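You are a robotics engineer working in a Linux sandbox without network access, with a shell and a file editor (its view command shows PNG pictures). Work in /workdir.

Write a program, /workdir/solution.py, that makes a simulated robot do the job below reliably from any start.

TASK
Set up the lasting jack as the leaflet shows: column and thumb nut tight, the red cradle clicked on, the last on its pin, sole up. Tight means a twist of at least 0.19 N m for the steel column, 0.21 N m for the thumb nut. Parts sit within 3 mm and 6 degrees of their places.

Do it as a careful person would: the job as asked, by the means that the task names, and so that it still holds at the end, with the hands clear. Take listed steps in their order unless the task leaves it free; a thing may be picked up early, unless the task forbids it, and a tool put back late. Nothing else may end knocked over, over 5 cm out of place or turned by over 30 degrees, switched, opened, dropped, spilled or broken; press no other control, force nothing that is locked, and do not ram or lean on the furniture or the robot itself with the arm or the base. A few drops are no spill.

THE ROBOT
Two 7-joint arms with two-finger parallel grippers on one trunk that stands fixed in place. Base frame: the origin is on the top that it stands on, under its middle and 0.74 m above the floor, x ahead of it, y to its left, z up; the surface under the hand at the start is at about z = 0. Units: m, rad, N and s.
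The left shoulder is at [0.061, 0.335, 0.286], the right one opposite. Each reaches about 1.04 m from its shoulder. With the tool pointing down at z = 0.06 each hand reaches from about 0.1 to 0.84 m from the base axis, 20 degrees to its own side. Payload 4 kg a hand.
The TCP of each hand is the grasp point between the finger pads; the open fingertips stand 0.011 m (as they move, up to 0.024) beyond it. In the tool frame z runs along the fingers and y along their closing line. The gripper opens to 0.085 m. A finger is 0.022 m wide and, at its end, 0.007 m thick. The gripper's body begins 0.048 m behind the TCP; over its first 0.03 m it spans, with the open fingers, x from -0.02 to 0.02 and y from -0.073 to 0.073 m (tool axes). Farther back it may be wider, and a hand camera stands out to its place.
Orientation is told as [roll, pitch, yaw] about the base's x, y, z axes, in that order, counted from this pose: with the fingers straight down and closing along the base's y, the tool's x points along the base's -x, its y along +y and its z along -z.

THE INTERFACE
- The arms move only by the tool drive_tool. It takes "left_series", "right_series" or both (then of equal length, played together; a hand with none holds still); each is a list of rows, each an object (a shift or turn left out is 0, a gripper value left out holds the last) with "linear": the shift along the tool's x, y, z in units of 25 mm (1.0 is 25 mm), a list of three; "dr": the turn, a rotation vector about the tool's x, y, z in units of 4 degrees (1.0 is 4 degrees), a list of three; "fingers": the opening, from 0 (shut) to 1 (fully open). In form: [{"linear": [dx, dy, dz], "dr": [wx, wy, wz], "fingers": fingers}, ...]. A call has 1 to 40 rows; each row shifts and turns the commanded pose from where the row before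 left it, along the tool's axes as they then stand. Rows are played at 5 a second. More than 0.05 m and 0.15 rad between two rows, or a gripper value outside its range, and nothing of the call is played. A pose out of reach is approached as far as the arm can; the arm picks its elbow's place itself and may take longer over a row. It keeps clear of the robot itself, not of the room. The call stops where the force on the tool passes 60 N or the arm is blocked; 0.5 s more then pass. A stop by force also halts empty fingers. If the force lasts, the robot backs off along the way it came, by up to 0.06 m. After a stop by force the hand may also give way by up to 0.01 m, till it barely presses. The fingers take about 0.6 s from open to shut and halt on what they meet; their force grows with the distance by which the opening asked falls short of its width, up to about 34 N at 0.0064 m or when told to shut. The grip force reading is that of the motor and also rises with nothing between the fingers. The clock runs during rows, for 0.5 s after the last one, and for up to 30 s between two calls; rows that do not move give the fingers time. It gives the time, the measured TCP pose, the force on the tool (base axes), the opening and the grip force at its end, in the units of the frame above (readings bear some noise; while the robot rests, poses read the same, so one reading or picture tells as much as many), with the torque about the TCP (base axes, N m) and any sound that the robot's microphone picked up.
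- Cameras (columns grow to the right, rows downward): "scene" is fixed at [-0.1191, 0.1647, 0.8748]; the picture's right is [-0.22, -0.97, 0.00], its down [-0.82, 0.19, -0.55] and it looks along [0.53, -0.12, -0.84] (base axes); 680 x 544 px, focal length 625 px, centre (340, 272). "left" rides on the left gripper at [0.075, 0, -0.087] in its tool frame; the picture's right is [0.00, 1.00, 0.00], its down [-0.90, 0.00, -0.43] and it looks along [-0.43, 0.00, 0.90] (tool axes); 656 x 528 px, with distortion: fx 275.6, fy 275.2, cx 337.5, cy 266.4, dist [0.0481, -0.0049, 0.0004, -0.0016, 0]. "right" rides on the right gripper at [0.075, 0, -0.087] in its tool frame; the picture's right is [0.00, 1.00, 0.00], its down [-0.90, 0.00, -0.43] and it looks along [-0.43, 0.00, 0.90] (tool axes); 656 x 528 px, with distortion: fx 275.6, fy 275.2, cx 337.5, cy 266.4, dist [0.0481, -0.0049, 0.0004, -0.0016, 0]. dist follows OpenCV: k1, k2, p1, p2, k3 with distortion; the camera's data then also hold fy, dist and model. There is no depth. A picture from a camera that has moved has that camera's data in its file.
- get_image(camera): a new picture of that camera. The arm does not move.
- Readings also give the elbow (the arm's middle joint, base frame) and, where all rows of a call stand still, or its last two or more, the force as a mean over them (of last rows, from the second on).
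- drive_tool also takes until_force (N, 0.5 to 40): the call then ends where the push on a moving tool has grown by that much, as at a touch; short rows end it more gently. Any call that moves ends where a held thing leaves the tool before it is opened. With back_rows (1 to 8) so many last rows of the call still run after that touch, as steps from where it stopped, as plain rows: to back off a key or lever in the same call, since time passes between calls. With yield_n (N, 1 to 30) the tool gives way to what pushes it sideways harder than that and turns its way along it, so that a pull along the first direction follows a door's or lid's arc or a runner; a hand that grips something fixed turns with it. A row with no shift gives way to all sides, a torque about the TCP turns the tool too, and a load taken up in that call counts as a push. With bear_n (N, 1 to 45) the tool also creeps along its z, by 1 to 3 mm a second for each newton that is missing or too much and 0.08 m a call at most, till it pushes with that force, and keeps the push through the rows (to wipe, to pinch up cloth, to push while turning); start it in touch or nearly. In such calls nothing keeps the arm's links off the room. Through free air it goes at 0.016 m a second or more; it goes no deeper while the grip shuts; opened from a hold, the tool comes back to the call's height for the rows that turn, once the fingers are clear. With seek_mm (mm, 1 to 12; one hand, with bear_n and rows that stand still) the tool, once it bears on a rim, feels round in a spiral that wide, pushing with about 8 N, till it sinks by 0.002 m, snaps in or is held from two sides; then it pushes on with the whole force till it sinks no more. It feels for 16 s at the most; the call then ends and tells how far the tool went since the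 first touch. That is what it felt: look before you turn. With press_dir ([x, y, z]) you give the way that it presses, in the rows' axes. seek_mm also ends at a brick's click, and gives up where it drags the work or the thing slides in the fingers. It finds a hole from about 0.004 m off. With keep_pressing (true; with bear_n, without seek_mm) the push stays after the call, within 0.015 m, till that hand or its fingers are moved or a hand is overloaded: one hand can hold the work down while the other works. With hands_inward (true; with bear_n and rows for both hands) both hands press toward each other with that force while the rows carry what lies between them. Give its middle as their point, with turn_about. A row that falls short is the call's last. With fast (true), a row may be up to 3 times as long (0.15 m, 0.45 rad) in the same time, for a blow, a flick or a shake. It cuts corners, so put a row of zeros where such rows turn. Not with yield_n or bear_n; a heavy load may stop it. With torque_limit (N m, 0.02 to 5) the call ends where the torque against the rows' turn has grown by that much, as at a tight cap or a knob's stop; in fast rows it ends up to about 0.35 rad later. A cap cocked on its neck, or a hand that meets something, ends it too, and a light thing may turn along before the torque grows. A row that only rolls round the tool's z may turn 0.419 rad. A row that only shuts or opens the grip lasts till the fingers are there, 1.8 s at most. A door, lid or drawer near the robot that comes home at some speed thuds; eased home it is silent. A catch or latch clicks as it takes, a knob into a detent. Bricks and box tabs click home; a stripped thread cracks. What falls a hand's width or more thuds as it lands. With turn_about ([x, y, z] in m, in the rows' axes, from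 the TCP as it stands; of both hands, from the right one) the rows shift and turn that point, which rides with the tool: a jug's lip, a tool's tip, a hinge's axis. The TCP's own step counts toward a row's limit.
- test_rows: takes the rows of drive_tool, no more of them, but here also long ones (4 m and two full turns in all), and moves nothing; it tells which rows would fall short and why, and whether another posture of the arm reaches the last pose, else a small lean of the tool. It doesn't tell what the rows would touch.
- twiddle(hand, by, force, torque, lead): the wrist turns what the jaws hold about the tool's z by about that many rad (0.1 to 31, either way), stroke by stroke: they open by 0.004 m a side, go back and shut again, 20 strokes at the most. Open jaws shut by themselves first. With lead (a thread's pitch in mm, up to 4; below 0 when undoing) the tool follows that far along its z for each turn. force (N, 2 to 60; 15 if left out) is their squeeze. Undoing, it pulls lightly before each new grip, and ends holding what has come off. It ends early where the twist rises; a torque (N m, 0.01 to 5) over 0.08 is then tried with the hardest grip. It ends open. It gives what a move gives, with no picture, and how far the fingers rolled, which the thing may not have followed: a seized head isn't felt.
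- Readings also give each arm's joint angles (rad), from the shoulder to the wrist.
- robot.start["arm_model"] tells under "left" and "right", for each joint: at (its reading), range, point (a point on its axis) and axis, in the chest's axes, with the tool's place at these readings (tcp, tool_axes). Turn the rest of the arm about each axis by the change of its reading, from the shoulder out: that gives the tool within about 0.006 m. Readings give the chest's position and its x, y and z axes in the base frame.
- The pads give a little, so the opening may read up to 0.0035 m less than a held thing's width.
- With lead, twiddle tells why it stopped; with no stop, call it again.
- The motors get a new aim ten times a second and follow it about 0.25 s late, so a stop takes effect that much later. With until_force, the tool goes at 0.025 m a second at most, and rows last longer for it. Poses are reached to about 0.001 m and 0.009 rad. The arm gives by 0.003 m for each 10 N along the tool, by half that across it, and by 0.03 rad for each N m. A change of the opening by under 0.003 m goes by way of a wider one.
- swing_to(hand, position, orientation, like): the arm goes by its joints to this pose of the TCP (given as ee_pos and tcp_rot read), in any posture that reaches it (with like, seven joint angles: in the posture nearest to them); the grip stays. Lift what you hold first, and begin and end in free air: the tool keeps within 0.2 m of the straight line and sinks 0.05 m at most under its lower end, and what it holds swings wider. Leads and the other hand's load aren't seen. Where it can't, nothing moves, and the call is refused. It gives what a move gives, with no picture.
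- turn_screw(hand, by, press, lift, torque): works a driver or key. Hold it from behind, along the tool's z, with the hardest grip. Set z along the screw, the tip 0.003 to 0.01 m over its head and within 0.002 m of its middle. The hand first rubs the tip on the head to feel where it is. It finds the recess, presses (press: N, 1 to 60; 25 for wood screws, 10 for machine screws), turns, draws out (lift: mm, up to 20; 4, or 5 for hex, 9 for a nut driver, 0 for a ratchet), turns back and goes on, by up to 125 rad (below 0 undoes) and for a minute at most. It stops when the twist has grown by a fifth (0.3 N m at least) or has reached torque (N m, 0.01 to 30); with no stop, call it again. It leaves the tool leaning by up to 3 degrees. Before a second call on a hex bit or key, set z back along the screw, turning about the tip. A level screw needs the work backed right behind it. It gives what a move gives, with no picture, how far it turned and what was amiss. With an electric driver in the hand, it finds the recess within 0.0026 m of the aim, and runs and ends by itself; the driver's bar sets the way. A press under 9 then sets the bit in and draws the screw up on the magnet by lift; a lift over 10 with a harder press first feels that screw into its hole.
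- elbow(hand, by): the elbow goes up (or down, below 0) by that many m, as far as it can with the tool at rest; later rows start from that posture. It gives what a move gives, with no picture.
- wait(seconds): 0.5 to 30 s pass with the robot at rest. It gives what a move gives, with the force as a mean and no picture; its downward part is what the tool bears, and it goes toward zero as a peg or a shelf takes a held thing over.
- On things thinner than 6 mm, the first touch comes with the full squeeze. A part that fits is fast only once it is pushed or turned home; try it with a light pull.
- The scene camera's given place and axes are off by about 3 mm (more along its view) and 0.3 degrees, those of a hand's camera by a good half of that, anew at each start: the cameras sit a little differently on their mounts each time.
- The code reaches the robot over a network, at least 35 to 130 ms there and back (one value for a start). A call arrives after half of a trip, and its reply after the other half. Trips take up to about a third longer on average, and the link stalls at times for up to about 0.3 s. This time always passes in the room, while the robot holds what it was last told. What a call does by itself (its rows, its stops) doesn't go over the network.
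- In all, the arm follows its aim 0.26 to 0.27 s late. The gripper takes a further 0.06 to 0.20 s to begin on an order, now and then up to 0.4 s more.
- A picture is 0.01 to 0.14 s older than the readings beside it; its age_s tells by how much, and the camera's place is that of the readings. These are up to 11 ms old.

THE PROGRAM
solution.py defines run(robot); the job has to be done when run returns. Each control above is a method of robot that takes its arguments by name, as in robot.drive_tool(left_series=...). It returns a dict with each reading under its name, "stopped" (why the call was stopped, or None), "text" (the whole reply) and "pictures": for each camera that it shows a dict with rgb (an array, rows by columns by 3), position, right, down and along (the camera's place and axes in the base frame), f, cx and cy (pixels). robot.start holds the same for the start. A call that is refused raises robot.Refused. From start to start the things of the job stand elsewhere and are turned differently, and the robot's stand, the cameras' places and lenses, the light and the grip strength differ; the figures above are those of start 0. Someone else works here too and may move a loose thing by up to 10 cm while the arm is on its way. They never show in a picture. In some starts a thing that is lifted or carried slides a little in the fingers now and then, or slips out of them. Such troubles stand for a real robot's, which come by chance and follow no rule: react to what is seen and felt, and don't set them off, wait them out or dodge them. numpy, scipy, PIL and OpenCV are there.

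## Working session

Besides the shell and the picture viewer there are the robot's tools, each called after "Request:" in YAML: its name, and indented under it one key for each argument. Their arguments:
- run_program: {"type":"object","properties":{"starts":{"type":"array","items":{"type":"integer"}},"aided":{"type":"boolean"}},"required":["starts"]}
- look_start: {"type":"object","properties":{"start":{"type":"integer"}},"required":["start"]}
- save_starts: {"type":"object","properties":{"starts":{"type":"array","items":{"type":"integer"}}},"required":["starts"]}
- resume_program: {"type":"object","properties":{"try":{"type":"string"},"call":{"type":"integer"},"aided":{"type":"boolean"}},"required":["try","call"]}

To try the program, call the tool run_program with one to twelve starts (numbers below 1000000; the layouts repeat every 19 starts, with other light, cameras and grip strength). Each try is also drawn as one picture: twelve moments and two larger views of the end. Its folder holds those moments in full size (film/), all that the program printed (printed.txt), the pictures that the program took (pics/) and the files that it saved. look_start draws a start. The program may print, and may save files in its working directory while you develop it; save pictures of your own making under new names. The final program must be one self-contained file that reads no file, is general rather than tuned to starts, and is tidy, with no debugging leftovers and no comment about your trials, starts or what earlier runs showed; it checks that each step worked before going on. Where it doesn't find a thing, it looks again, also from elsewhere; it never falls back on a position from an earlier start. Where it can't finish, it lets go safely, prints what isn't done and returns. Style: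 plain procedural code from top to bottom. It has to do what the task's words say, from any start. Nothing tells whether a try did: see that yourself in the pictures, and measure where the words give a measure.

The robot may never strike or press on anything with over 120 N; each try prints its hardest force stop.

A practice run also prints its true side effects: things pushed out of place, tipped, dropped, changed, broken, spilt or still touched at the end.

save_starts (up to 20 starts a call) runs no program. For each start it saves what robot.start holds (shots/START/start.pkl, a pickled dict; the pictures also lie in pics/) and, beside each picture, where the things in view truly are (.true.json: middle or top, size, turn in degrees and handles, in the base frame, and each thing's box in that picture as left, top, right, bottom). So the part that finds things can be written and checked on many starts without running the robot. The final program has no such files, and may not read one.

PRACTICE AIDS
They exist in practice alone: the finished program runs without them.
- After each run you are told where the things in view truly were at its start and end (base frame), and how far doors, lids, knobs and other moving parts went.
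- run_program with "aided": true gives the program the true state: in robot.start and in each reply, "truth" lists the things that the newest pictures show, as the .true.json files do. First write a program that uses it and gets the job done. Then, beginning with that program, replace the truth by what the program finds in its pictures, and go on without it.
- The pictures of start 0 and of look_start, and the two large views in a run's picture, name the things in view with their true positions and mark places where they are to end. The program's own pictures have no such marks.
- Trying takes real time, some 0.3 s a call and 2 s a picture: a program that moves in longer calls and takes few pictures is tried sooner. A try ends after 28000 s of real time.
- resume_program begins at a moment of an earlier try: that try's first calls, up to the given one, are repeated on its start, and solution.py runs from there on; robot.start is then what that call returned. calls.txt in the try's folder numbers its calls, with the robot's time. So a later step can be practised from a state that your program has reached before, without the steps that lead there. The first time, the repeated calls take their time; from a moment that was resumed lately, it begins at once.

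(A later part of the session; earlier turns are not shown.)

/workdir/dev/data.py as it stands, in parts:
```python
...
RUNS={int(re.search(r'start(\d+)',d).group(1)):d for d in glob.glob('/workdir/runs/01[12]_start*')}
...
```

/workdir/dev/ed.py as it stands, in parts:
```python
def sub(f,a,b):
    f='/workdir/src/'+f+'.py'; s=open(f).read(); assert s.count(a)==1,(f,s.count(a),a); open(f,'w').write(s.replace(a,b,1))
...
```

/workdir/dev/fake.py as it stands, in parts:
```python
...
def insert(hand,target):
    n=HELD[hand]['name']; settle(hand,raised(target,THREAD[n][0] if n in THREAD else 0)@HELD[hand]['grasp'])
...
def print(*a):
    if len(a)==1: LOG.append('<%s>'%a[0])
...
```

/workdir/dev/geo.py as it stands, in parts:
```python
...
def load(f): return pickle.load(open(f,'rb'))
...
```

```bash
cd /workdir; cat src/d_look.py src/e_plan.py
```

```text
# ---------------------------------------------------------------- looking around

ORDER = ("column", "pin", "slide", "spacer", "nut", "cradle", "last")
SURE = 0.36  # the agreement from which on a pose is believed
SIGHT = unit(np.array([-0.2, 0.0, 1.0]))  # in the tool frame: the middle of the view past the fingers


def leaning(azimuth, tilt, yaw):
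    """A tool orientation: pointing down at this yaw, then tilted to point toward the azimuth."""
    return pose(turn=tilt * np.array([np.sin(azimuth), -np.cos(azimuth), 0])) @ spin(yaw) @ DOWN


ORIENTATIONS = [leaning(azimuth, tilt, yaw) for tilt in (0, 0.45, 0.9)
                for azimuth in np.arange(8 if tilt else 1) * np.pi / 4 for yaw in np.arange(12) * np.pi / 6]


def apart(A, B):
    """The angle between two orientations."""
    return np.arccos(np.clip((np.trace(A[:3, :3].T @ B[:3, :3]) - 1) / 2, -1, 1))


def ready(hand):
    """Gets the other arm out of the way and opens this hand."""
    park(OTHER[hand])
    if opening(hand) < OPEN - 0.003:
        set_fingers(hand, OPEN)


def parked_arm(hand):
    return arm_balls(hand, PARKED, OPEN)


def look(hand, target, distance, cost):
    """A picture of the target from the cheapest orientation that is free to take, or None."""
    balls, packed = obstacles(hand, other_arm=parked_arm(OTHER[hand])), pack(hand_boxes(OPEN))
    screens = balls[(np.linalg.norm(balls[:, :3] - target, axis=1) > 0.05) & (balls[:, 2] > 0.05)]
    for R in sorted(ORIENTATIONS, key=cost):
        sight = R[:3, :3] @ SIGHT
        T = pose(target - distance * sight) @ R @ pose(-CAMERA_AT)
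        along = np.clip((target - screens[:, :3]) @ sight, 0, distance)
        if (np.linalg.norm(target - along[:, None] * sight - screens[:, :3], axis=1) - screens[:, 3]).min() < 0.015:
            continue
        for q in postures(hand, T, (0.0, 0.3, -0.3)):
            if T[2, 3] > 0.14 and arm_gap(hand, q, packed, balls) > 0.03:
                ready(hand)
                travel(hand, q)
                return take_picture(hand)
    return None


def look_again(target, distance, earlier):
    """A picture of the target from a direction unlike those of the earlier ones."""
    sights = [unit(target - camera_pose(picture)[:3, 3]) for picture in earlier]

    def remoteness(hand):
        return (np.linalg.norm(target[:2] - ARM[hand]["shoulder"][:2])
                + 0.25 * (np.abs(joints(hand) - PARKED).max() < 0.15))

    for hand in sorted(HANDS, key=remoteness):
        picture = look(hand, target, distance, lambda R: 0.3 * apart(R, tool(hand)) + 2 * R[2, 2] + sum(
            8 * max(0, 0.6 - np.linalg.norm(R[:3, :3] @ SIGHT - sight)) for sight in sights))
        if picture is not None:
            return [picture]
    return []


def overview(hand, shift=0.0):
    """Pictures of the whole bench from this hand, taken from well above all that can stand on it."""
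    ready(hand)
    pictures = []
    for eye, azimuth, tilt, yaw in (((0.48, 0.20, 0.50), -0.13, 0.64, np.pi), ((0.45, 0.14, 0.48), -0.5, 0.17, np.pi),
                                    ((0.30, 0.14, 0.50), -2.3, 0.15, np.pi), ((0.30, 0.27, 0.50), 1.6, 0.5, 4.2)):
        side = SIDE[hand]
        T = pose((eye[0] - shift, side * (eye[1] - shift), eye[2])) @ leaning(side * azimuth, tilt, side * yaw)
        for q in postures(hand, T @ pose(-CAMERA_AT)):
            travel(hand, q)
            pictures.append(take_picture(hand))
            break
    return pictures


def calibrate(pictures):
    """Fits the plate's pose and the cameras' mounts together."""
    cameras = HANDS + ("scene",)

    def mount(x, camera):
        return pose(*x[3 + 6 * cameras.index(camera):][:6].reshape(2, 3))

    def plate(x):
        return WHERE["plate"] @ pose((x[0], x[1], 0), (0, 0, x[2]))

    spread = np.r_[0.005, 0.005, 0.03, np.repeat([0.002, 0.003, 0.002, 0.003, 0.004, 0.006], 3)]
    x = fit_edges("plate", pictures, lambda x, p: inverse(p["place"] @ mount(x, p["camera"])) @ plate(x),
                  spread, (8, 5, 3, 2, 1.5, 1.5))
    WHERE["plate"] = plate(x)
    MOUNT.update({camera: mount(x, camera) for camera in cameras})


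def survey():
    """Finds the plate, the leaflet, the bench's edges and the parts, and calibrates the cameras."""
    for hand in HANDS:
        glide(hand, raised(tool(hand), max(0.0, 0.36 - tool(hand)[2, 3])), 0.04)
    park("left")
    pictures = [take_picture("scene")]
    for shift in (0.0, 0.06):
        pictures += overview("right", shift) + overview("left", shift)
        T, worth = find("plate", pictures)
        if worth > 0.3:
            break
    else:
        raise Trouble("the plate was not found")
    WHERE["plate"] = T
    map_bench(pictures)

    heading = np.arctan2(T[1, 0], T[0, 0])
    for hand in HANDS:
        for distance, tilt, yaw in ((0.27, 0, -np.pi / 2), (0.3, 0.45, np.pi), (0.27, 0, np.pi / 2)):
            wanted = leaning(-SIDE[hand] * np.pi / 2, tilt, (heading + yaw) % (2 * np.pi))
            picture = look(hand, apply(T, (0, 0, 0.016)), distance, lambda R: apart(R, wanted))
            pictures += [] if picture is None else [picture]
    calibrate(pictures)
    if agreement("plate", WHERE["plate"], pictures[-6:]) < SURE:
        raise Trouble("the plate does not look as expected from close by")

    for name in ("last", "cradle", "slide", "column", "nut", "pin", "spacer", "holder"):
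        T, worth = find(name, pictures)
        if worth > SURE:
            WHERE[name] = T
        elif name != "holder":
            MISSING[name] = apply(WHERE["plate"] if T is None else T, (0, 0, 0))


def review(pictures, but=None):
    """Notes the loose things that the pictures no longer show at their places."""
    for name in ORDER:
        if name in WHERE and name not in DONE and name != but:
            views = best_views(apply(WHERE[name], MODEL[name]["centre"]), pictures, 2)
            views = [p for p in views if shown(p, probes(name, WHERE[name], p)[2]).mean() > 0.9
                     and gap(camera_pose(p), WHERE[name]) < 0.45]
            if views and max(colour_match(name, p, *probes(name, WHERE[name], p)[:2]) for p in views) < 0.1:
                MISSING[name] = WHERE.pop(name)[:3, 3] * (1, 1, 0)


def search(name):
    """Looks for a part where it was last known, from several sides, and then all over the bench."""
    rests = resting_poses(name)
    rests += [raised(rest, 0.016) for rest in rests]
    pictures, near = [], MISSING[name]
    for stage in range(8):
        if stage in (4, 6):
            pictures += overview(HANDS[stage == 6])
        else:
            pictures += look_again(near + (0, 0, 0.02), 0.4 if stage == 2 else 0.3, pictures[-3:])
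        T, worth = find(name, pictures, rests)
        if worth > 0.22:
            near = apply(T, MODEL[name]["centre"]) * (1, 1, 0)
            views = [p for p in best_views(near + (0, 0, 0.02), pictures, 3) if gap(camera_pose(p), T) < 0.45]
            if len(views) > 1:
                free = refine(name, T, views, LOOSE)
                T = free if agreement(name, free, views) > agreement(name, T, views) + 0.06 else T
                if agreement(name, T, views) > SURE:
                    WHERE[name] = T
                    del MISSING[name]
                    review(pictures, name)
                    return
    raise Trouble(f"the {name} was not found")


# ---------------------------------------------------------------- planning grasps

def in_plate(x, y, z, turn=(0, 0, 0)):
    return pose(np.array([x, y, z]) / 1000, turn)


# Each part's place on the plate, and how far above that it first meets what it goes onto.
SEAT = {"column": in_plate(SHORT_STUD, 0, 16), "pin": in_plate(SHORT_STUD, 0, 71),
        "slide": in_plate(POST + 35, 0, 16), "spacer": in_plate(LONG_STUD, 0, 26), "nut": in_plate(LONG_STUD, 0, 35),
        "cradle": in_plate(POST, 0, 120.5),
        "last": in_plate(SHORT_STUD - LAST_HOLE[0], LAST_HOLE[1], 99 + LAST_HOLE[2], (np.pi, 0, 0))}
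ENTRY = {"column": 0.012, "pin": 0.020, "slide": 0.029, "spacer": 0.019, "nut": 0.010, "cradle": 0.0085, "last": 0.024}
# For the threaded parts: how far they screw down, their pitch, and the twist that counts as tight.
THREAD = {"column": (0.007, 0.00175, 0.19), "nut": (0.007, 0.00125, 0.21)}
# Where a part can be gripped (mm): the point between the pads, the axis they close along
# (None: any across a round part), its width there, how far the fingertips go past the point, and a cost.
GRIPS = {
    "column": [((0, 0, 60), None, 33, 13, 0), ((0, 0, 40), None, 32, 12, 2)],
    "pin": [((0, 0, 41), None, 9.4, 10.5, 0), ((0, 0, 24), None, 25, 3, 1)],
    "slide": [((-35, 0, 92), 1, 18, 12, 0), ((-35, 0, 92), 0, 18, 12, 0.7), ((-35, 0, 55), 1, 18, 8, 3),
              ((-35, 0, 55), 0, 18, 8, 3)],
    "spacer": [((0, 0, 4.5), None, 26, 3, 0), ((0, 0, 4.5), 2, 9, 8, 3)],
    "nut": [((0, 0, 12), None, 32, 7, 0), ((0, 0, 9), 2, 18, 8, 3)],
    "cradle": [((0, 0, 9), 0, 22, 7, 0), ((0, 0, 11), 1, 58, 7, 1.5)],
    "last": [((-10, 0, 9), 1, 53, 9, 0), ((-43, 0.4, 9), 1, 53.5, 9, 0.5), ((36, 0.8, 9), 1, 66, 8, 3)],
}
HOVER = 0.09  # how far back from a part the hand waits and looks
PLAY = 0.014  # how much wider than a part the fingers stand beside it


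def seat(name):
    return WHERE["plate"] @ SEAT[name]


def symmetries(name):
    turns = 24 if MODEL[name]["round"] else 2 if name == "cradle" else 1
    return [spin(2 * np.pi * k / turns) for k in range(turns)]


def grips(name, T, tilts):
    """Ways to take the part as it lies at T, with the tool tilted by these angles from upright."""
    found = []
    for point, axis, width, past, cost in GRIPS[name]:
        point, width = apply(T, np.array(point) / 1000), width / 1000
        if axis is not None:
            lines = [T[:3, axis], -T[:3, axis]]
        elif abs(T[2, 2]) > 0.95:
            lines = [(T @ turn)[:3, 1] for turn in symmetries(name)]
        else:
            lines = [side * unit(np.cross(T[:3, 2], UP)) for side in (1, -1)]
        for line in lines:
            if abs(line[2]) > 0.6:
                continue
            for tilt in tilts:
                along = pose(turn=tilt * line)[:3, :3] @ unit(line * line[2] - UP)
                if tilt == 0 and abs(along @ T[:3, 2]) > 0.98:
                    along = T[:3, 2] * np.sign(along @ T[:3, 2])
                lowest = point[2] - 0.011 * abs(np.cross(line, along)[2]) - (width / 2 + 0.015) * abs(line[2])
                reach = min(past / 1000, (lowest - 0.002) / -along[2])
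                if reach > -0.005 * abs(tilt):
                    grasp = inverse(T) @ pointing(point + along * (reach - fingertip(width)), along, line)
                    found.append(dict(name=name, grasp=grasp, width=width, cost=cost + 2 * abs(tilt)))
    return found


def spread_for(grip):
    return min(OPEN, grip["width"] + PLAY)


def reach_in(hand, goal, grip, balls, then=()):
    """A posture from which the hand can go straight in to this pose and on, or None."""
    packed = pack(hand_boxes(spread_for(grip)))
    for back in (HOVER, HOVER + 0.05, HOVER - 0.03):
        for q in postures(hand, backed(goal, back)):
            if (arm_gap(hand, q, pack(hand_boxes(OPEN)), balls) > 0.012
                    and drivable(hand, q, [goal, *then], packed, balls, 0.0015) is not None):
                return q
    return None


def effort(hand, q):
    return 0.25 * np.abs(q - joints(hand)) @ (1, 1, 1, 1, 0.5, 0.5, 0.3) + 0.3 * abs(q[2])


def picks(name, T, tilts, hands=HANDS, wanted=lambda hand, grip: True):
    """Yields the ways to lift the part from T, best first: hand, grip and the posture to begin in."""
    own = as_balls(apply(T, MODEL[name]["cloud"]))
    balls = {hand: obstacles(hand, (name,), parked_arm(OTHER[hand])) for hand in hands}
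    rated = []
    for grip in grips(name, T, tilts):
        goal = T @ grip["grasp"]
        room = box_gap(goal, pack(hand_boxes(spread_for(grip))), balls[hands[0]])
        if room > 0.002 and box_gap(goal, pack(hand_boxes(grip["width"] + 0.004)), own) > 0:
            for hand in hands:
                for q in postures(hand, goal):
                    rated.append((grip["cost"] + effort(hand, q) + 300 * max(0, 0.01 - room), hand, grip))
                    break
    for _, hand, grip in sorted(rated, key=lambda r: r[0]):
        goal = T @ grip["grasp"]
        if wanted(hand, grip):
            q = reach_in(hand, goal, grip, balls[hand], [raised(goal, 0.04)])
            if q is not None:
                yield hand, grip, q


def fitting(hand, grip):
    """How this hand can bring the part it holds so to its seat: the seat, a posture and the stroke for screwing."""
    name, grasp = grip["name"], grip["grasp"]
    if (seat(name) @ grasp)[2, 2] > -0.9:
        return None
    balls = obstacles(hand, (name,), parked_arm(OTHER[hand]))
    packed = pack(hand_boxes(spread_for(grip)))
    seats = [seat(name) @ turn for turn in symmetries(name)]
    room = np.array([box_gap(T @ grasp, packed, balls) for T in seats])
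    for steps in (8, 6, 5, 4, 3) if name in THREAD else (0,):
        stroke, rated = steps * np.pi / 12, []
        for k, T in enumerate(seats):
            least = room[np.arange(k - steps, k + 1)].min()
            if least > (0.004 if steps else 0.0015):
                for q in postures(hand, raised(T, ENTRY[name] + 0.04) @ grasp):
                    rated.append((effort(hand, q) + 300 * max(0, 0.008 - least), k, q))
        for _, k, q in sorted(rated, key=lambda r: r[0])[:12]:
            goal = seats[k] @ grasp
            moves = [goal, goal @ spin(stroke / 2), goal @ spin(stroke), backed(goal @ spin(stroke), HOVER)]
            if drivable(hand, q, moves, packed, balls, 0.0015) is not None:
                return seats[k], q, stroke
    return None


def fit_test():
    """A test of whether a hand could fit a part that it held so; it remembers its answers."""
    known = {}

    def can_fit(hand, grip):
        grasp = grip["grasp"]
        key = (hand, grip["width"], *np.round(grasp[2] if MODEL[grip["name"]]["round"] else grasp[:3].ravel(), 2))
        if key not in known:
            known[key] = fitting(hand, grip) is not None
        return known[key]

    return can_fit


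def meeting(giver, grip, can_fit):
    """How to pass the part to the other hand so that this can fit it, or None.

    Gives the posture of each arm and the taker's grip.
    """
    name, taker = grip["name"], OTHER[giver]
    giver_boxes = pack(hand_boxes(grip["width"] + PLAY))
    giving = hand_balls(grip["grasp"], grip["width"] + PLAY / 2)
    takes = [take for take in grips(name, seat(name), (0,)) if take["cost"] < 2 and can_fit(taker, take)
             and box_gap(take["grasp"], pack(hand_boxes(spread_for(take))), giving) > 0.004]
    around = obstacles(giver, (name,), parked_arm(taker))
    loaded = pack(hand_boxes(grip["width"]) + part_boxes(name, grip["grasp"]))
    places = [np.array([x, y, z]) for x in (0.3, 0.38, 0.46) for y in (-0.08, 0, 0.08) for z in (0.22, 0.3, 0.38)]
    places.sort(key=lambda p: p[2] + 0.3 * abs(p[1]) + 0.3 * abs(p[0] - 0.38))
    for place in places:
        for take in sorted(takes, key=lambda t: t["cost"])[:6]:
            # The two tools come from the sides, and from ahead or above where they are not opposed.
            a, b = grip["grasp"][:3, 2], take["grasp"][:3, 2]
            across = unit(a - b)
            common = unit(a + b) if a @ b > -0.98 else unit(np.cross(across, grip["grasp"][:3, 1]))
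            for roll in (0, 0.8, -0.8, 1.6, -1.6, np.pi, 2.4, -2.4):
                wanted = np.array([0, -SIDE[giver], 0]), np.array([np.sin(roll), 0, -np.cos(roll)])
                T = pointing(place, *wanted) @ inverse(pointing(MODEL[name]["centre"], across, common))
                for q in postures(giver, T @ grip["grasp"]):
                    if (arm_gap(giver, q, loaded, around) > 0.03 and drivable(
                            giver, q, [backed(T @ grip["grasp"], HOVER)], giver_boxes, around, 0.02) is not None):
                        balls = obstacles(taker, (name,), arm_balls(giver, q, grip["width"]))
                        q_take = reach_in(taker, T @ take["grasp"], take, balls)
                        if q_take is not None:
                            return q, q_take, take
                        break
    return None


def free_spots(near):
    """Places on the bench with room for any part, the handiest first."""
    balls = np.vstack([stand_balls()] + [as_balls(apply(T, MODEL[n]["cloud"][::4])) for n, T in WHERE.items()])
    balls = balls[balls[:, 2] < 0.3]
    rated = []
    for x in np.arange(0.1, 0.7, 0.04):
        for y in np.arange(-0.6, 0.61, 0.04):
            spot = np.array([x, y, 0])
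            room = (np.linalg.norm(balls[:, :2] - (x, y), axis=1) - balls[:, 3]).min()
            if room > 0.05 and on_bench(spot, 0.1):
                rated.append((0.3 * np.linalg.norm(spot - near * (1, 1, 0)) + np.hypot(x - 0.36, y)
                              - 4 * min(room, 0.11), spot))
    return [spot for _, spot in sorted(rated, key=lambda r: r[0])]


def putting(hand, grip, near, rests, useful=lambda T: True, spots=12):
    """Where this hand can put down the part that it holds so: its pose and a posture, or None."""
    name, grasp = grip["name"], grip["grasp"]
    balls = obstacles(hand, (name,), parked_arm(OTHER[hand]))
    loaded = pack(hand_boxes(spread_for(grip)) + part_boxes(name, grasp))
    empty = pack(hand_boxes(spread_for(grip)))
    for rest in rests:
        if hand_gap(rest @ grasp, empty, balls[:0]) < 0.0015:
            continue
        for spot in free_spots(near)[:spots]:
            rated = []
            for yaw in np.arange(12) * np.pi / 6:
                T = pose(spot) @ spin(yaw) @ pose(-apply(rest, MODEL[name]["centre"]) * (1, 1, 0)) @ rest
                if box_gap(T @ grasp, loaded, balls) > 0.02:
                    for q in postures(hand, raised(T, 0.04) @ grasp, (0.0, 0.3, -0.3)):
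                        rated.append((effort(hand, q), T, q))
                        break
            for _, T, q in sorted(rated, key=lambda r: r[0])[:3]:
                moves = [T @ grasp, backed(T @ grasp, HOVER)]
                if drivable(hand, q, moves, empty, balls, 0.0015) is not None and useful(T):
                    return T, q
    return None


TILTS = (0, 0.35, -0.35, 0.6, -0.6, 0.8, -0.8, 1.0, -1.0)


def plan_straight(name, T, can_fit):
    """Picking the part up so that it can be fitted as it is held."""
    if (seat(name) @ inverse(T))[2, 2] > 0.9:
        for hand, grip, q in picks(name, T, (0,), wanted=can_fit):
            return dict(hand=hand, grip=grip, q=q)
    return None


def plan_passing(name, T, can_fit):
    """Picking the part up and passing it to the other hand, which turns it over."""
    if (seat(name) @ inverse(T))[2, 2] < 0.9:
        for count, (hand, grip, q) in enumerate(picks(name, T, TILTS[:5])):
            if meeting(hand, grip, can_fit) is not None:
                return dict(hand=hand, grip=grip, q=q, passing=True)
            if count > 10:
                break
    return None


def plan_moving(name, T, can_fit):
    """Picking the part up and putting it down the right way up where it is easier to take."""
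    def useful(there):
        return (plan_passing if name == "last" else plan_straight)(name, there, can_fit) is not None

    for count, (hand, grip, q) in enumerate(picks(name, T, TILTS)):
        if putting(hand, grip, T[:3, 3], [np.eye(4)], useful) is not None:
            return dict(hand=hand, grip=grip, q=q, useful=useful)
        if count > 30:
            break
    return None
```

```bash
cd /workdir; cat src/f_job.py; cat dev/ed.py dev/data.py dev/fake.py dev/x1.py
```

```text
# ---------------------------------------------------------------- handling the parts

IN_FINGERS = (0.005, 0.0003, 0.005, 0.01, 0.1, 0.01)  # a held part's freedom, in the tool's axes


def close_on(hand, grip, T):
    """Shuts the fingers on the part at T and notes how they hold it."""
    set_fingers(hand, 0)
    if not -0.007 < opening(hand) - grip["width"] < 0.004:
        found = opening(hand)
        set_fingers(hand, spread_for(grip))
        glide(hand, backed(tool(hand), HOVER))
        raise Trouble(f"the fingers closed to {found * 1000:.0f} mm, which is not the {grip['name']}")
    # The pads turn and centre the part; only what lies along them stays as it was.
    off = inverse(T @ grip["grasp"]) @ tool(hand)
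    HELD[hand] = dict(grip, grasp=grip["grasp"] @ pose(off[:3, 3] * (1, 0, 1), turn_between(np.eye(4), off) * (0, 1, 0)))


def go_in(hand, goal, width):
    """Brings the open fingers round a part, gently."""
    set_fingers(hand, width)
    settle(hand, backed(goal, 0.035), 0.001)
    if glide(hand, goal, until_force=7) and gap(tool(hand), goal) > 0.002:
        glide(hand, backed(goal, HOVER))
        raise Trouble("the fingers met something on their way in")
    settle(hand, goal, 0.0006)


def rise(hand):
    """Lifts the hand straight up until it and its load are clear of their neighbours."""
    T, q, balls, packed = tool(hand), joints(hand), obstacles(hand), carried_boxes(hand)
    height = 0.04
    for higher in np.arange(0.04, 0.2, 0.02):
        q = drivable(hand, q, [raised(T, higher)], packed, balls, -1)
        if q is None:
            break
        height = higher
        if arm_gap(hand, q, packed, balls) > 0.022:
            break
    glide(hand, raised(T, height))
    check_hold(hand)


def pick_up(hand, grip, q):
    """Lifts a part after a last look at it; tells whether it still lay where it was thought to."""
    name = grip["name"]
    ready(hand)
    travel(hand, q)
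    picture = take_picture(hand)
    T = refine(name, WHERE[name], [picture])
    if agreement(name, T, [picture]) < SURE - 0.05:
        MISSING[name] = WHERE.pop(name)[:3, 3] * (1, 1, 0)
        return False
    shifted = gap(T, WHERE[name]) > 0.004 or apart(T, WHERE[name]) > 0.1
    WHERE[name] = T
    review([picture], name)
    if shifted or MISSING:
        return False
    go_in(hand, T @ grip["grasp"], spread_for(grip))
    close_on(hand, grip, T)
    del WHERE[name]
    rise(hand)
    return True


def check_grasp(hand, others=()):
    """Measures how the part sits in the fingers now, with this hand's camera and the other pictures."""
    name = HELD[hand]["name"]
    pictures = [take_picture(hand), *others]
    check_hold(hand)
    spread = (0.005, 0.002, 0.005, 0.08, 0.1, 0.05) if name == "last" else IN_FINGERS
    T = refine(name, held_pose(hand), pictures, spread, (8, 5, 3, 2, 1.5), tool(hand)[:3, :3])
    HELD[hand]["grasp"] = inverse(T) @ tool(hand)


def let_go(hand):
    """Opens the fingers a little and draws the hand back."""
    grip = HELD[hand]
    WHERE[grip["name"]] = held_pose(hand)
    del HELD[hand]
    set_fingers(hand, spread_for(grip))
    glide(hand, backed(tool(hand), HOVER))


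def put_down(hand, useful=None):
    """Sets the held part on a free place of the bench."""
    grip = HELD[hand]
    name, near = grip["name"], tool(hand)[:3, 3]
    found = useful and putting(hand, grip, near, [np.eye(4)], useful)
    found = found or putting(hand, grip, near, resting_poses(name) + [lowered(name, held_pose(hand))], spots=30)
    if found is None:
        raise Trouble(f"there is no place to put the {name} down")
    T, q = found
    travel(hand, q)
    check_grasp(hand)
    settle(hand, raised(T, 0.012) @ grip["grasp"], 0.001)
    glide(hand, raised(T, -0.006) @ grip["grasp"], 0.002, until_force=3)
    check_hold(hand)
    let_go(hand)


def lowered(name, T):
    """The pose brought over the origin and down till the part touches the bench."""
    R = pose(turn=T[:3, :3])
    return raised(R, -apply(R, MODEL[name]["vertices"])[:, 2].min())


def pass_over(giver, can_fit):
    """Hands the held part to the other hand, which takes it the way it is fitted."""
    taker, name = OTHER[giver], HELD[giver]["name"]
    check_grasp(giver)
    found = meeting(giver, HELD[giver], can_fit)
    if found is None:
        raise Trouble(f"there is no room to pass the {name} from hand to hand")
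    q_give, q_take, take = found
    travel(giver, q_give)
    if opening(taker) < OPEN - 0.003:
        set_fingers(taker, OPEN)
    travel(taker, q_take)
    check_grasp(giver, [take_picture(taker)])
    T = held_pose(giver)
    go_in(taker, T @ take["grasp"], spread_for(take))
    check_hold(giver)
    close_on(taker, take, T)
    set_fingers(giver, spread_for(HELD.pop(giver)))
    glide(giver, backed(tool(giver), HOVER))
    check_grasp(taker, [take_picture(giver)])
    park(giver)


def fetch(name):
    """Gets the part into a hand that can fit it, and tells which."""
    for _ in range(8):
        for lost in sorted(MISSING, key=lambda n: n != name):
            search(lost)
        can_fit, T = fit_test(), WHERE[name]
        plans = (plan_passing, plan_moving) if name == "last" else (plan_straight, plan_moving, plan_passing)
        plan = next(filter(None, (make(name, T, can_fit) for make in plans)), None)
        if plan is None:
            raise Trouble(f"no hand can take the {name} as it lies")
        hand = plan["hand"]
        if not pick_up(hand, plan["grip"], plan["q"]):
            continue
        if "useful" in plan:
            put_down(hand, plan["useful"])
        elif "passing" in plan:
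            pass_over(hand, can_fit)
            return OTHER[hand]
        else:
            return hand
    raise Trouble(f"the {name} could not be picked up")


# ---------------------------------------------------------------- fitting the parts

def above_seat(hand):
    name = HELD[hand]["name"]
    return held_pose(hand)[2, 3] - seat(name)[2, 3]


def insert(hand, target):
    """Lowers the held part onto its stud or into its hole, as far as it slides."""
    name = HELD[hand]["name"]
    stop = THREAD[name][0] if name in THREAD else 0.0
    enough = ENTRY[name] - 0.002 if name == "cradle" else stop + 0.0015
    for width in (3, 5, 7):
        check_grasp(hand)
        grasp = HELD[hand]["grasp"]
        settle(hand, raised(target, ENTRY[name] + 0.004) @ grasp)
        glide(hand, raised(target, stop - 0.003) @ grasp, 0.003, until_force=4)
        check_hold(hand)
        if above_seat(hand) > enough:
            drive(hand, [{}] * 10, bear_n=10, seek_mm=width)
            check_hold(hand)
        if above_seat(hand) < enough + 0.001:
            return
        glide(hand, raised(tool(hand), ENTRY[name] + 0.025 - above_seat(hand)))
    raise Trouble(f"the {name} did not go onto its place")


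def twist(hand):
    """The twist with which the hand tightens, as a mean of some readings."""
    return np.mean([drive(hand, [{}])[hand + "_ft_torque"][2] for _ in range(4)])


def screw_down(hand, target, stroke):
    """Screws the part home stroke by stroke and tightens it."""
    grip = HELD[hand]
    name = grip["name"]
    travel_left, pitch, needed = THREAD[name]
    start = pointing(np.r_[target[:2, 3], tool(hand)[2, 3]], -UP, unit(tool(hand)[:3, 1] * (1, 1, 0)))
    lowest = start[2, 3] - travel_left - 0.001
    release = [{"fingers": spread_for(grip) / OPEN}]

    def turn(angle, step, limit):
        """From open fingers: back to the start, shut, and round by the angle."""
        rolled = tool(hand) @ spin(turn_between(tool(hand), start)[2])
        rows = rows_between(tool(hand), rolled, turn_step=0.4) + rows_between(rolled, start) + [{}, {}, {"fingers": 0}]
        rows += rows_between(start, backed(start, -pitch * angle / (2 * np.pi)) @ spin(angle), turn_step=step)
        return drive(hand, rows + [{}], torque_limit=limit)["stopped"]

    for _ in range(int(1.6 * travel_left / pitch * 2 * np.pi / stroke) + 2):
        drive(hand, release)
        if turn(stroke, 0.35, 0.15):
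            break
        start[2, 3] = max(lowest, start[2, 3] - pitch * stroke / (2 * np.pi))
    for _ in range(4):
        drive(hand, release)
        turn(min(stroke, 0.7), 0.05, needed + 0.1)
        if twist(hand) > needed + 0.04:
            return
    raise Trouble(f"the {name} did not get tight")


def press_home(hand):
    """Presses the cradle down until it clicks."""
    for force in (15, 22, 30):
        reply = drive(hand, [{}] * 6, bear_n=force)
        if "click" in reply["text"]:
            return


def seated(name, pictures):
    """How far above its seat the pictures show the part, and how well they agree with that."""
    best = (0.0, 0.0)
    for height in np.arange(0, ENTRY[name] + 0.002, 0.004):
        T = refine(name, raised(seat(name), height), pictures, (3e-4, 3e-4, 0.004, 0.005, 0.005, 0.03), (3, 2, 1.5))
        best = max(best, (agreement(name, T, pictures), T[2, 3] - seat(name)[2, 3]))
    return best[::-1]


def fit(name):
    hand = fetch(name)
    found = fitting(hand, HELD[hand])
    if found is None:
        raise Trouble(f"the {hand} hand cannot bring the {name} to its place")
    target, q, stroke = found
    travel(hand, q)
    insert(hand, target)
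    if name in THREAD:
        screw_down(hand, target, stroke)
    if name == "cradle":
        press_home(hand)
    let_go(hand)
    WHERE[name] = seat(name)
    set_fingers(hand, OPEN)
    height, worth = seated(name, [take_picture(hand)])
    print(name, round(height * 1000, 1), round(worth, 2))
    DONE.append(name)


def run(robot):
    LINK["robot"] = robot
    READ.update(robot.start)
    learn_arms(robot.start)
    ROOM["planes"] = np.array([np.r_[UP, 0]])
    survey()
    for name in ORDER:
        for _ in range(3):
            try:
                fit(name)
                break
            except Trouble as trouble:
                print(trouble)
                for hand in list(HELD):
                    put_down(hand)
    for hand in HANDS:
        park(hand)
def sub(f,a,b):
    f='/workdir/src/'+f+'.py'; s=open(f).read(); assert s.count(a)==1,(f,s.count(a),a); open(f,'w').write(s.replace(a,b,1))
def setdef(f,name,text):
    import re
    f='/workdir/src/'+f+'.py'; s=open(f).read(); i=s.index('\ndef %s('%name)+1
    m=re.search(r'\n\n\n(?=\S)',s[i:]); j=i+m.start()+1 if m else len(s)
    if not text.strip(): j+=2
    open(f,'w').write(s[:i]+text.lstrip('\n')+s[j:])
import pickle,glob,json,re,sys,time
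import numpy as np,cv2
RUNS={int(re.search(r'start(\d+)',d).group(1)):d for d in glob.glob('/workdir/runs/01[12]_start*')}
NAMES={'brass pin':'pin','toe slide':'slide','black spacer':'spacer','green last':'last','steel column':'column','thumb nut':'nut','toe cradle':'cradle','pin holder':'holder','leaflet':'leaflet'}
def raw(f):
    p=pickle.load(open(f,'rb')); p['rgb']=cv2.imdecode(p['rgb'],1); return p
def truths(s,G):
    T={}
    L=[t for f in glob.glob(f'/workdir/shots/{s}/pics/*.true.json') for t in json.load(open(f))['things']]
    if s in RUNS:
        for f in sorted(glob.glob(RUNS[s]+'/v*.pkl')):
            t=pickle.load(open(f,'rb'))['truth']; L+=t['things'] if isinstance(t,dict) else t
    for t in L:
        n=NAMES[t['name']]; T[n]=G['pose']((*t['centre'][:2],0),(0,0,np.radians(t['yaw']+(90 if n=='last' else 0))))
    T['plate']=T['holder']@G['spin'](np.radians(85))@G['pose']((-0.09,-0.23,0),(0,0,-np.pi/2))
    return T
class Replay:
    class Refused(Exception): pass
    def drive_tool(s,**k): return {'stopped':None}
    def get_image(s,camera): return {**s.p['read'],'pictures':{camera:s.p}}
def source(files='a_base b_arm c_see'):
    return ''.join(open(f'/workdir/src/{f}.py').read() for f in files.split())
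def pic(G,f):
    r=G['LINK']['robot']=Replay(); r.p=raw(f); p=G['take_picture'](r.p['cam']); p['raw']=r.p['rgb']; p['truth']=r.p.get('truth'); p['file']=f; return p
def begin(G,d):
    for k in ('READ','MOUNT','ROOM','WHERE','HELD'): G[k].clear()
    st=pickle.load(open(d+'/start.pkl','rb')); G['READ'].update(st); G['learn_arms'](st); G['ROOM']['planes']=np.array([[0,0,1.,0]])
def overlay(G,p,things,crop=None,zoom=1,mask=True):
    im=p['raw'].copy()
    if mask: im[p['hidden']>0]=(im[p['hidden']>0]*0.6+(0,0,70)).astype(np.uint8)
    A=[G['outline'](G['MODEL'][n],p,G['inverse'](G['camera_pose'](p))@T)[1] for n,T in things]
    lo=np.zeros(2,int)
    if crop:
        u=A[0]; c=np.clip((u.min(0)+u.max(0))/2,0,(656,528)); h=max(np.ptp(u,axis=0).max()/2+15,30); h=min(h,260); lo=np.maximum(c-h,0).astype(int); hi=(lo+2*h).astype(int); zoom=crop/(2*h)
        im=im[lo[1]:hi[1],lo[0]:hi[0]]
    if zoom!=1: im=cv2.resize(im,None,fx=zoom,fy=zoom,interpolation=cv2.INTER_CUBIC)
    for k,u in enumerate(A):
        for q in (u-lo+0.5)*zoom-0.5: cv2.circle(im,tuple(int(round(v)) for v in np.clip(q,-1e4,1e4)),0 if zoom<2 else 1,(255,0,255) if k==0 or not crop else (0,255,255),-1)
    return im
def err(G,T,U):
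    d=(T[:3,3]-U[:3,3])*1000; return '%5.1f %5.1f %5.1f %6.1f'%(*d,np.degrees(G['turn_between'](U,T)[2]))
ALL='a_base b_arm c_see d_look e_plan f_job'
"""kinematic stand-in: checks the planner on the layouts without physics or pictures"""
import sys,os; os.environ['OMP_NUM_THREADS']=os.environ['OPENBLAS_NUM_THREADS']='1'; sys.path.insert(0,'/workdir/dev')
from data import *
exec(source(ALL)); G=globals(); cv2.setNumThreads(1)
np.set_printoptions(precision=2,suppress=True,linewidth=200)
class Fake:
    class Refused(Exception): pass
    def __init__(s,st): s.start=st; s.q={h:np.array(st[h+'_joint angles']) for h in HANDS}; s.w={h:OPEN for h in HANDS}; s.t=0; s.expect={}
    def reply(s,stopped=None):
        r={'stopped':stopped,'text':'click','clock':s.t}
        for h in HANDS:
            T=forward(h,s.q[h])[0]
            r.update({h+'_ee_pos':T[:3,3],h+'_tcp_rot':Rotation.from_matrix((T@DOWN)[:3,:3]).as_euler('xyz'),h+'_joint angles':s.q[h].copy(),h+'_grip_width':s.w[h],h+'_ft_torque':[0,0,0.3]})
        return r
    def swing_to(s,hand,position,like,orientation):
        s.t+=1+np.abs(np.array(like)-s.q[hand]).max()*3; s.q[hand]=np.array(like); return s.reply()
    def drive_tool(s,**k):
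        h='left' if 'left_series' in k else 'right'; rows=k[h+'_series']; assert len(rows)<=40,len(rows); T=forward(h,s.q[h])[0]; s.t+=0.5+0.2*len(rows)
        for r in rows:
            d=np.array(r.get('dr',[0,0,0]))*np.radians(4); l=np.array(r.get('linear',[0,0,0]))*0.025
            assert np.linalg.norm(l)<=0.05 and (np.linalg.norm(d)<=0.15 or (np.abs(d[:2]).max()<1e-6 and abs(d[2])<0.419)),(l,d)
            T=T@pose(l,d); s.q[h]=follow(h,s.q[h],T)
            if not within_range(h,s.q[h],0): LOG.append('RANGE %s %s'%(h,s.q[h]))
            if 'fingers' in r: s.w[h]=r['fingers']*OPEN if r['fingers']>0 else s.expect.get(h,0)
        return s.reply('torque' if k.get('torque_limit') and RANDOM.random()<0.15 else None)
LOG=[]
take_picture=lambda c:dict(camera=c,place=tool(c if c!='scene' else 'left')@pose(CAMERA_AT)@CAMERA_AXES)
refine=lambda n,T,*a,**k:T
agreement=lambda *a:0.9
review=lambda *a:None
calibrate=lambda p:None
find=lambda n,*a:(TRUE[n],0.9)
def map_bench(p):
    WHERE['leaflet']=TRUE['leaflet']; ROOM['bench']=np.array([[-0.65,-0.36],[0.65,0.49]]); P=WHERE['plate']; wall=-P[:3,1]
    ROOM['planes']=np.array([np.r_[UP,0],np.r_[wall,0.49-wall@P[:3,3]]])
_close=close_on
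def close_on(hand,grip,T):
    LINK['robot'].expect[hand]=grip['width']; _close(hand,grip,T)
    LOG.append('%s:%s%.0f/%.0f'%(grip['name'][:3],hand[0].upper(),np.degrees(np.arccos(-tool(hand)[2,2])),grip['width']*1000))
    if grip['name'] in WHERE and grip['name'] in WHERE: pass
_sd=screw_down
def screw_down(h,t,s): LOG.append('s%.1f'%s); _sd(h,t,s)
_pd=put_down
def put_down(*a): LOG.append('PUT'); _pd(*a)
def insert(hand,target):
    n=HELD[hand]['name']; settle(hand,raised(target,THREAD[n][0] if n in THREAD else 0)@HELD[hand]['grasp'])
_print=print
def print(*a):
    if len(a)==1: LOG.append('<%s>'%a[0])
def trial(s,change=None,order=None):
    global TRUE,ORDER
    for k in (READ,MOUNT,ROOM,WHERE,HELD,MISSING,DONE,LOG): k.clear()
    st=pickle.load(open(f'/workdir/shots/{s}/start.pkl','rb')); TRUE=truths(s,G); TRUE.setdefault('spacer',pose((0.3,-0.33,0))); READ.update(st); learn_arms(st)
    if change: change(TRUE)
    t0=time.time(); r=Fake(st)
    try: run(r)
    except Trouble as e: LOG.append('TROUBLE %s'%e)
    _print(s,' '.join(LOG),'| sim %.0f cpu %.0f'%(r.t,time.time()-t0),flush=True)
if __name__=='__main__':
    for s in map(int,sys.argv[1:]): trial(s)
import pickle
CAMERA_AT=np.array([0.075,0,-0.087])
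def aim(eye,target,yaw):
    along=unit(np.subtract(target,eye)); axis=np.cross(-UP,along)
    R=pose(turn=unit(axis)*np.arccos(-along[2]))@spin(yaw)@DOWN
    return pose(eye)@R@pose(-CAMERA_AT)
N=[0]
def snap(cam):
    if cam!='scene': drive(cam,[{}]*2)
    r=call('get_image',camera=cam); p=r['pictures'][cam]
    ok,buf=cv2.imencode('.png',p['rgb'])
    pickle.dump({**p,'rgb':buf,'cam':cam,'read':{k:v for k,v in READ.items() if k.startswith(('left','right'))},'truth':r.get('truth')},open('v%02d.pkl'%N[0],'wb')); N[0]+=1
def run(robot):
    np.set_printoptions(precision=3,suppress=True,linewidth=200)
    LINK['robot']=robot; READ.update(robot.start); learn_arms(robot.start); ROOM['planes']=np.array([[0,0,1.,0]])
    pickle.dump({k:v for k,v in robot.start.items() if k!='pictures'},open('start.pkl','wb'))
    for h in HANDS: glide(h,raised(tool(h),max(0,0.36-tool(h)[2,3])),0.04)
    park('right')
    for h in HANDS:
        s=SIDE[h]
        for eye,t,yaw in [((0.45,0.14,0.48),(0.52,0.10),np.pi),((0.30,0.14,0.50),(0.25,0.08),np.pi),((0.30,0.27,0.50),(0.28,0.55),np.pi/2*3),((0.48,0.20,0.50),(0.85,0.15),np.pi)]:
            T=aim(np.array(eye)*(1,s,1),(t[0],t[1]*s,0),yaw*s); q=next(postures(h,T)); t0=READ['clock']
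            travel(h,q); snap(h); print(h,q,np.abs(joints(h)-q).max(),gap(tool(h),T),READ['clock']-t0)
        t0=READ['clock']; park(h); print('park',joints(h),READ['clock']-t0)
    snap('scene')
```

```bash
cd /workdir; python - <<'E'
import sys; sys.path.insert(0,'dev')
from ed import *
sub('e_plan','for roll in (0, 0.8, -0.8, 1.6, -1.6, np.pi, 2.4, -2.4):','for roll in (0.1, 0.8, -0.8, 1.4, -1.4, 3.0, 2.4, -2.4):')
E
ls shots; (timeout 560 python dev/fake.py 0 1 2 3 4 5 6 7 8 9 > /tmp/f1.txt 2>&1 &) ; timeout 560 python dev/fake.py 10 11 12 13 14 15 16 17 18 > /tmp/f2.txt 2>&1; sleep 20; cat /tmp/f1.txt /tmp/f2.txt
```

```text
0
1
10
11
12
13
14
15
16
17
18
2
3
4
5
6
7
8
9
0 col:R0/33 s2.1 pin:L0/9 sli:R0/18 spa:R0/26 nut:R0/32 s1.6 cra:R0/22 las:L0/53 las:R90/54 | sim 423 cpu 75
1 col:R20/33 PUT col:R0/33 s2.1 pin:R0/9 sli:R0/18 spa:R0/26 nut:R0/32 s1.6 cra:L0/22 las:R0/53 las:L90/54 | sim 449 cpu 25
2 col:R0/33 s2.1 pin:R0/9 sli:R0/18 spa:R0/26 <there is no free way for the left arm> nut:L20/32 PUT nut:L0/32 s1.6 cra:L0/22 las:R20/53 las:L83/54 | sim 414 cpu 68
3 col:R0/33 s2.1 pin:L0/9 sli:L0/18 spa:R0/26 nut:R0/32 s1.6 cra:R0/22 las:R0/53 las:L90/54 | sim 351 cpu 21
4 col:R0/33 s2.1 pin:R0/9 sli:R0/18 spa:R0/26 nut:R0/32 s1.6 cra:R0/22 las:L20/53 las:R83/54 | sim 391 cpu 17
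5 col:R0/33 s2.1 pin:R0/9 sli:R0/18 spa:R0/26 nut:L0/32 s1.6 cra:L0/22 las:R20/54 las:L80/53 | sim 358 cpu 19
6 col:R0/33 s2.1 pin:R0/9 sli:R0/18 spa:L0/26 nut:L0/32 s1.6 cra:L0/22 las:L0/53 las:R90/54 | sim 423 cpu 33
10 col:R0/33 s2.1 pin:R20/9 PUT pin:R0/9 sli:L0/18 spa:L20/26 PUT <no hand can take the spacer as it lies> <no hand can take the spacer as it lies> <no hand can take the spacer as it lies> nut:L0/32 s1.6 cra:L0/22 las:L0/53 las:R90/54 | sim 455 cpu 30
11 col:R0/33 s2.1 pin:R0/9 sli:L0/18 spa:L20/26 PUT <no hand can take the spacer as it lies> <no hand can take the spacer as it lies> <no hand can take the spacer as it lies> nut:L0/32 s1.6 cra:L0/22 las:L0/53 las:R90/54 | sim 463 cpu 19
12 col:R0/33 s2.1 pin:R0/9 sli:R0/18 spa:R0/26 nut:R0/32 s1.6 cra:R0/22 las:R0/53 las:L90/54 | sim 408 cpu 25
13 col:R0/33 s2.1 pin:R20/9 PUT pin:R0/9 sli:R0/18 spa:R0/26 nut:R0/32 s1.6 cra:R0/22 las:R34/53 las:L73/54 | sim 438 cpu 40
14 col:R0/33 s2.1 pin:R0/9 sli:L20/18 PUT sli:L0/18 spa:L0/26 nut:L0/32 s1.6 cra:L0/22 las:R0/53 las:L90/54 | sim 482 cpu 27
15 col:R20/33 PUT col:R0/33 s2.1 pin:R0/9 sli:R0/18 spa:L0/26 nut:L0/32 s1.6 cra:L0/22 las:L0/53 las:R90/54 | sim 502 cpu 29
16 col:R0/33 s2.1 pin:R0/9 sli:R0/18 spa:R0/26 nut:R0/32 s1.6 cra:R0/22 las:R0/53 las:L90/54 | sim 477 cpu 19
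17 col:R0/33 s2.1 pin:R0/9 sli:R0/18 spa:R0/26 nut:R0/32 s1.6 cra:L0/22 las:R0/53 las:L90/54 | sim 463 cpu 22
18 col:R0/33 s2.1 pin:R0/9 sli:R0/18 spa:R0/26 nut:R0/32 s1.6 cra:R46/22 PUT cra:L0/22 las:L0/53 las:R90/54 | sim 479 cpu 58
```

```bash
cd /workdir; cat /tmp/f1.txt | tail -3; python - <<'E'
import sys; sys.path.insert(0,'dev')
from data import *
p=pickle.load(open(RUNS[0]+'/v08.pkl','rb')); print(p.keys()); print(p['truth']); print(p['read'])
E
ls runs; ls runs/010*; head -c 1500 runs/010*/calls.txt; tail -c 1500 runs/010*/printed.txt
```

```text
4 col:R0/33 s2.1 pin:R0/9 sli:R0/18 spa:R0/26 nut:R0/32 s1.6 cra:R0/22 las:L20/53 las:R83/54 | sim 391 cpu 17
5 col:R0/33 s2.1 pin:R0/9 sli:R0/18 spa:R0/26 nut:L0/32 s1.6 cra:L0/22 las:R20/54 las:L80/53 | sim 358 cpu 19
6 col:R0/33 s2.1 pin:R0/9 sli:R0/18 spa:L0/26 nut:L0/32 s1.6 cra:L0/22 las:L0/53 las:R90/54 | sim 423 cpu 33
dict_keys(['position', 'right', 'down', 'along', 'f', 'cx', 'cy', 'age_s', 'rgb', 'cam', 'read', 'truth'])
[{'name': 'brass pin', 'centre': [0.626, 0.162, 0.026], 'size': [0.025, 0.025, 0.052], 'yaw': -67.0, 'tilt': 0, 'foot_top_z': [0.0, 0.052]}, {'name': 'toe slide', 'centre': [0.116, 0.174, 0.057], 'size': [0.1, 0.03, 0.113], 'yaw': -100.0, 'tilt': 0, 'foot_top_z': [0.0, 0.113]}, {'name': 'black spacer', 'centre': [0.183, 0.194, 0.005], 'size': [0.026, 0.026, 0.009], 'yaw': -64.0, 'tilt': 0, 'foot_top_z': [0.0, 0.009]}, {'name': 'green last', 'centre': [0.545, 0.282, 0.033], 'size': [0.066, 0.154, 0.066], 'yaw': -95.0, 'tilt': 0, 'foot_top_z': [0.0, 0.066]}, {'name': 'steel column', 'centre': [0.538, -0.014, 0.038], 'size': [0.033, 0.033, 0.075], 'yaw': 78.0, 'tilt': 0, 'foot_top_z': [0.0, 0.075]}, {'name': 'thumb nut', 'centre': [0.118, -0.022, 0.009], 'size': [0.032, 0.032, 0.018], 'yaw':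 37.0, 'tilt': 0, 'foot_top_z': [0.0, 0.018]}, {'name': 'toe cradle', 'centre': [0.322, 0.214, 0.011], 'size': [0.022, 0.058, 0.022], 'yaw': 18.0, 'tilt': 0, 'foot_top_z': [0.0, 0.022]}]
{'left_ee_pos': [0.4668, 0.3285, 0.7013], 'left_tcp_rot': [0.002, 1.042, -3.136], 'left_contact_force': [-0.6, -0.2, -0.5], 'left_ft_torque': [0.01, -0.01, -0.02], 'left_grip_width': 0.0851, 'left_grip_force': 0.0, 'left_joint angles': [-0.007, -0.3, -0.005, 1.3, 0.0, 1.1, -0.003], 'left_elbow': [-0.0633, 0.3345, 0.6871], 'right_ee_pos': [0.4672, -0.3287, 0.7019], 'right_tcp_rot': [0.002, 1.035, -3.138], 'right_contact_force': [0.1, -0.4, -0.1], 'right_ft_torque': [0.02, -0.02, -0.02], 'right_grip_width': 0.0849, 'right_grip_force': 0.1, 'right_joint angles': [0.009, -0.295, 0.007, 1.29, 0.002, 1.114, 0.0], 'right_elbow': [-0.0626, -0.3386, 0.6865], 'left_mean force': [-0.19, -0.12, 0.05], 'right_mean force': [-0.07, -0.06, 0.22], "left joints allow a turn about the tool's z of": [3.84, -2.618], "right joints allow a turn about the tool's z of": [2.618, -3.84]}
002_start0
003_start0
004_start3
005_start3
006_start3
007_start0
008_start3
009_start3
010_start3
011_start0
011_start14
012_start1
012_start10
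012_start13
012_start18
012_start2
012_start3
012_start4
012_start5
012_start6
012_start7
012_start8
012_start9
calls.txt
crabove.pkl
crheld.pkl
film
film.png
nutheld.pkl
pics
printed.txt
solution.py
spabove.pkl
spheld.pkl
1 4.7 s swing_to
2 9.2 s swing_to
3 12.8 s swing_to
4 16.4 s swing_to
5 18.0 s drive_tool
6 20.4 s drive_tool
7 21.7 s drive_tool
8 23.1 s drive_tool
9 24.4 s drive_tool
10 25.8 s drive_tool
11 27.4 s drive_tool
12 28.7 s drive_tool
13 30.1 s drive_tool
14 31.5 s drive_tool
15 33.1 s drive_tool
16 34.2 s drive_tool
17 34.3 s get_image
18 35.9 s drive_tool
19 37.2 s drive_tool
20 38.6 s drive_tool
21 39.9 s drive_tool
22 41.3 s drive_tool
23 42.7 s drive_tool
24 44.6 s drive_tool
25 47.2 s drive_tool
26 47.2 s get_image
27 70.3 s twiddle
28 70.3 s get_image
29 103.2 s twiddle
30 103.2 s get_image
31 136.1 s twiddle
32 136.1 s get_image
33 137.2 s wait
34 177.6 s twiddle
35 177.6 s get_image
36 178.6 s drive_tool
37 182.2 s swing_to
38 185.8 s swing_to
39 187.6 s drive_tool
40 188.9 s drive_tool
41 190.3 s drive_tool
42 191.6 s drive_tool
43 193.0 s drive_tool
44 194.4 s drive_tool
45 195.8 s drive_tool
46 197.3 s drive_tool
47 198.6 s drive_tool
48 200.0 s drive_tool
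49 201.4 s drive_tool
50 202.8 s drive_tool
51 204.1 s drive_tool
52 205.5 s drive_tool
53 205.6 s get_image
54 207.1 s drive_tool
55 208.3 s drive_tool
56 213.9 s swing_to
57 215.5 s drive_tool
58 217.9 s drive_tool
59 219.2 s drive_tool
60 220.6 s drive_tool
61 221.9 s drive_tool
62 223.3 s drive_tool
63 224.9 s drive_tool
64 226.2 s drive_tool
65 227.8 s drive_tool
66 229.9 s drive_tool
67 229.9 s get_image
68 233.1 s drive_tool
69 234.6 s drive_tool
70 236.0 s drive_tool
71 237.4 s drive_tool
72 238.8 s drive_0, 'foot_top_z': [0.036, 0.054]}
go right 497.2 [ 0.41  0.27 -0.16  1.93  0.05  0.95 -2.31] 0.017 [0.4 0.5 0. ]
  fine 4 [-0.3  0.1  0.8] [-4.  6. -7.]
  fine 3 [0.  0.2 0.1] [-0. -3.  1.]
grip t 512.7 p [0.3727, -0.1439, 0.0262] rot [0.002, 0.003, 1.415] F [-0.5, 0.6, 0.8] T [-0.01, -0.01, -0.02] w 0.0222 gf 25.3 stop  {}
lift t 514.9 p [0.3722, -0.1434, 0.1691] rot [0.002, 0.003, 1.415] F [0.0, 0.2, -0.1] T [-0.02, 0.05, 0.01] w 0.0222 gf 25.1 stop  {}
  fine 4 [ 6.1 -4.6 11.1] [ 30.  19. -14.]
touch t 523.8 p [0.297, -0.025, 0.1663] rot [-0.035, -0.018, 3.133] F [-0.3, -0.9, -1.3] T [0.04, 0.03, -0.04] w 0.0222 gf 24.8 stop stopped in row 5 (right hand): the force on the tool changed by as much as  {}
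  TRUTH {'name': 'toe cradle', 'centre': [0.297, -0.025, 0.152], 'yaw': -91.0, 'tilt': 3, 'foot_top_z': [0.14, 0.164]}
bear8 t 526.0 p [0.2975, -0.025, 0.1515] rot [-0.047, -0.021, 3.129] F [-1.0, -2.0, 6.2] T [0.34, 0.18, -0.01] w 0.0222 gf 24.9 stop  {}
bear14 t 528.2 p [0.298, -0.0236, 0.1468] rot [-0.059, -0.021, 3.131] F [1.8, -3.2, 12.2] T [0.67, 0.3, 0.0] w 0.0222 gf 25.2 stop  {}
bear20 t 530.4 p [0.2986, -0.0236, 0.1396] rot [-0.066, -0.024, 3.131] F [2.2, -5.0, 18.7] T [0.92, 0.51, 0.02] w 0.0222 gf 24.6 stop  {}
bear28 t 532.6 p [0.3008, -0.0231, 0.1308] rot [-0.075, -0.03, 3.131] F [3.7, -7.2, 24.6] T [1.13, 0.78, 0.03] w 0.0222 gf 24.6 stop  {}
  TRUTH {'name': 'toe cradle', 'centre': [0.301, -0.022, 0.116], 'yaw': -91.0, 'tilt': 5, 'foot_top_z': [0.103, 0.129]}
```

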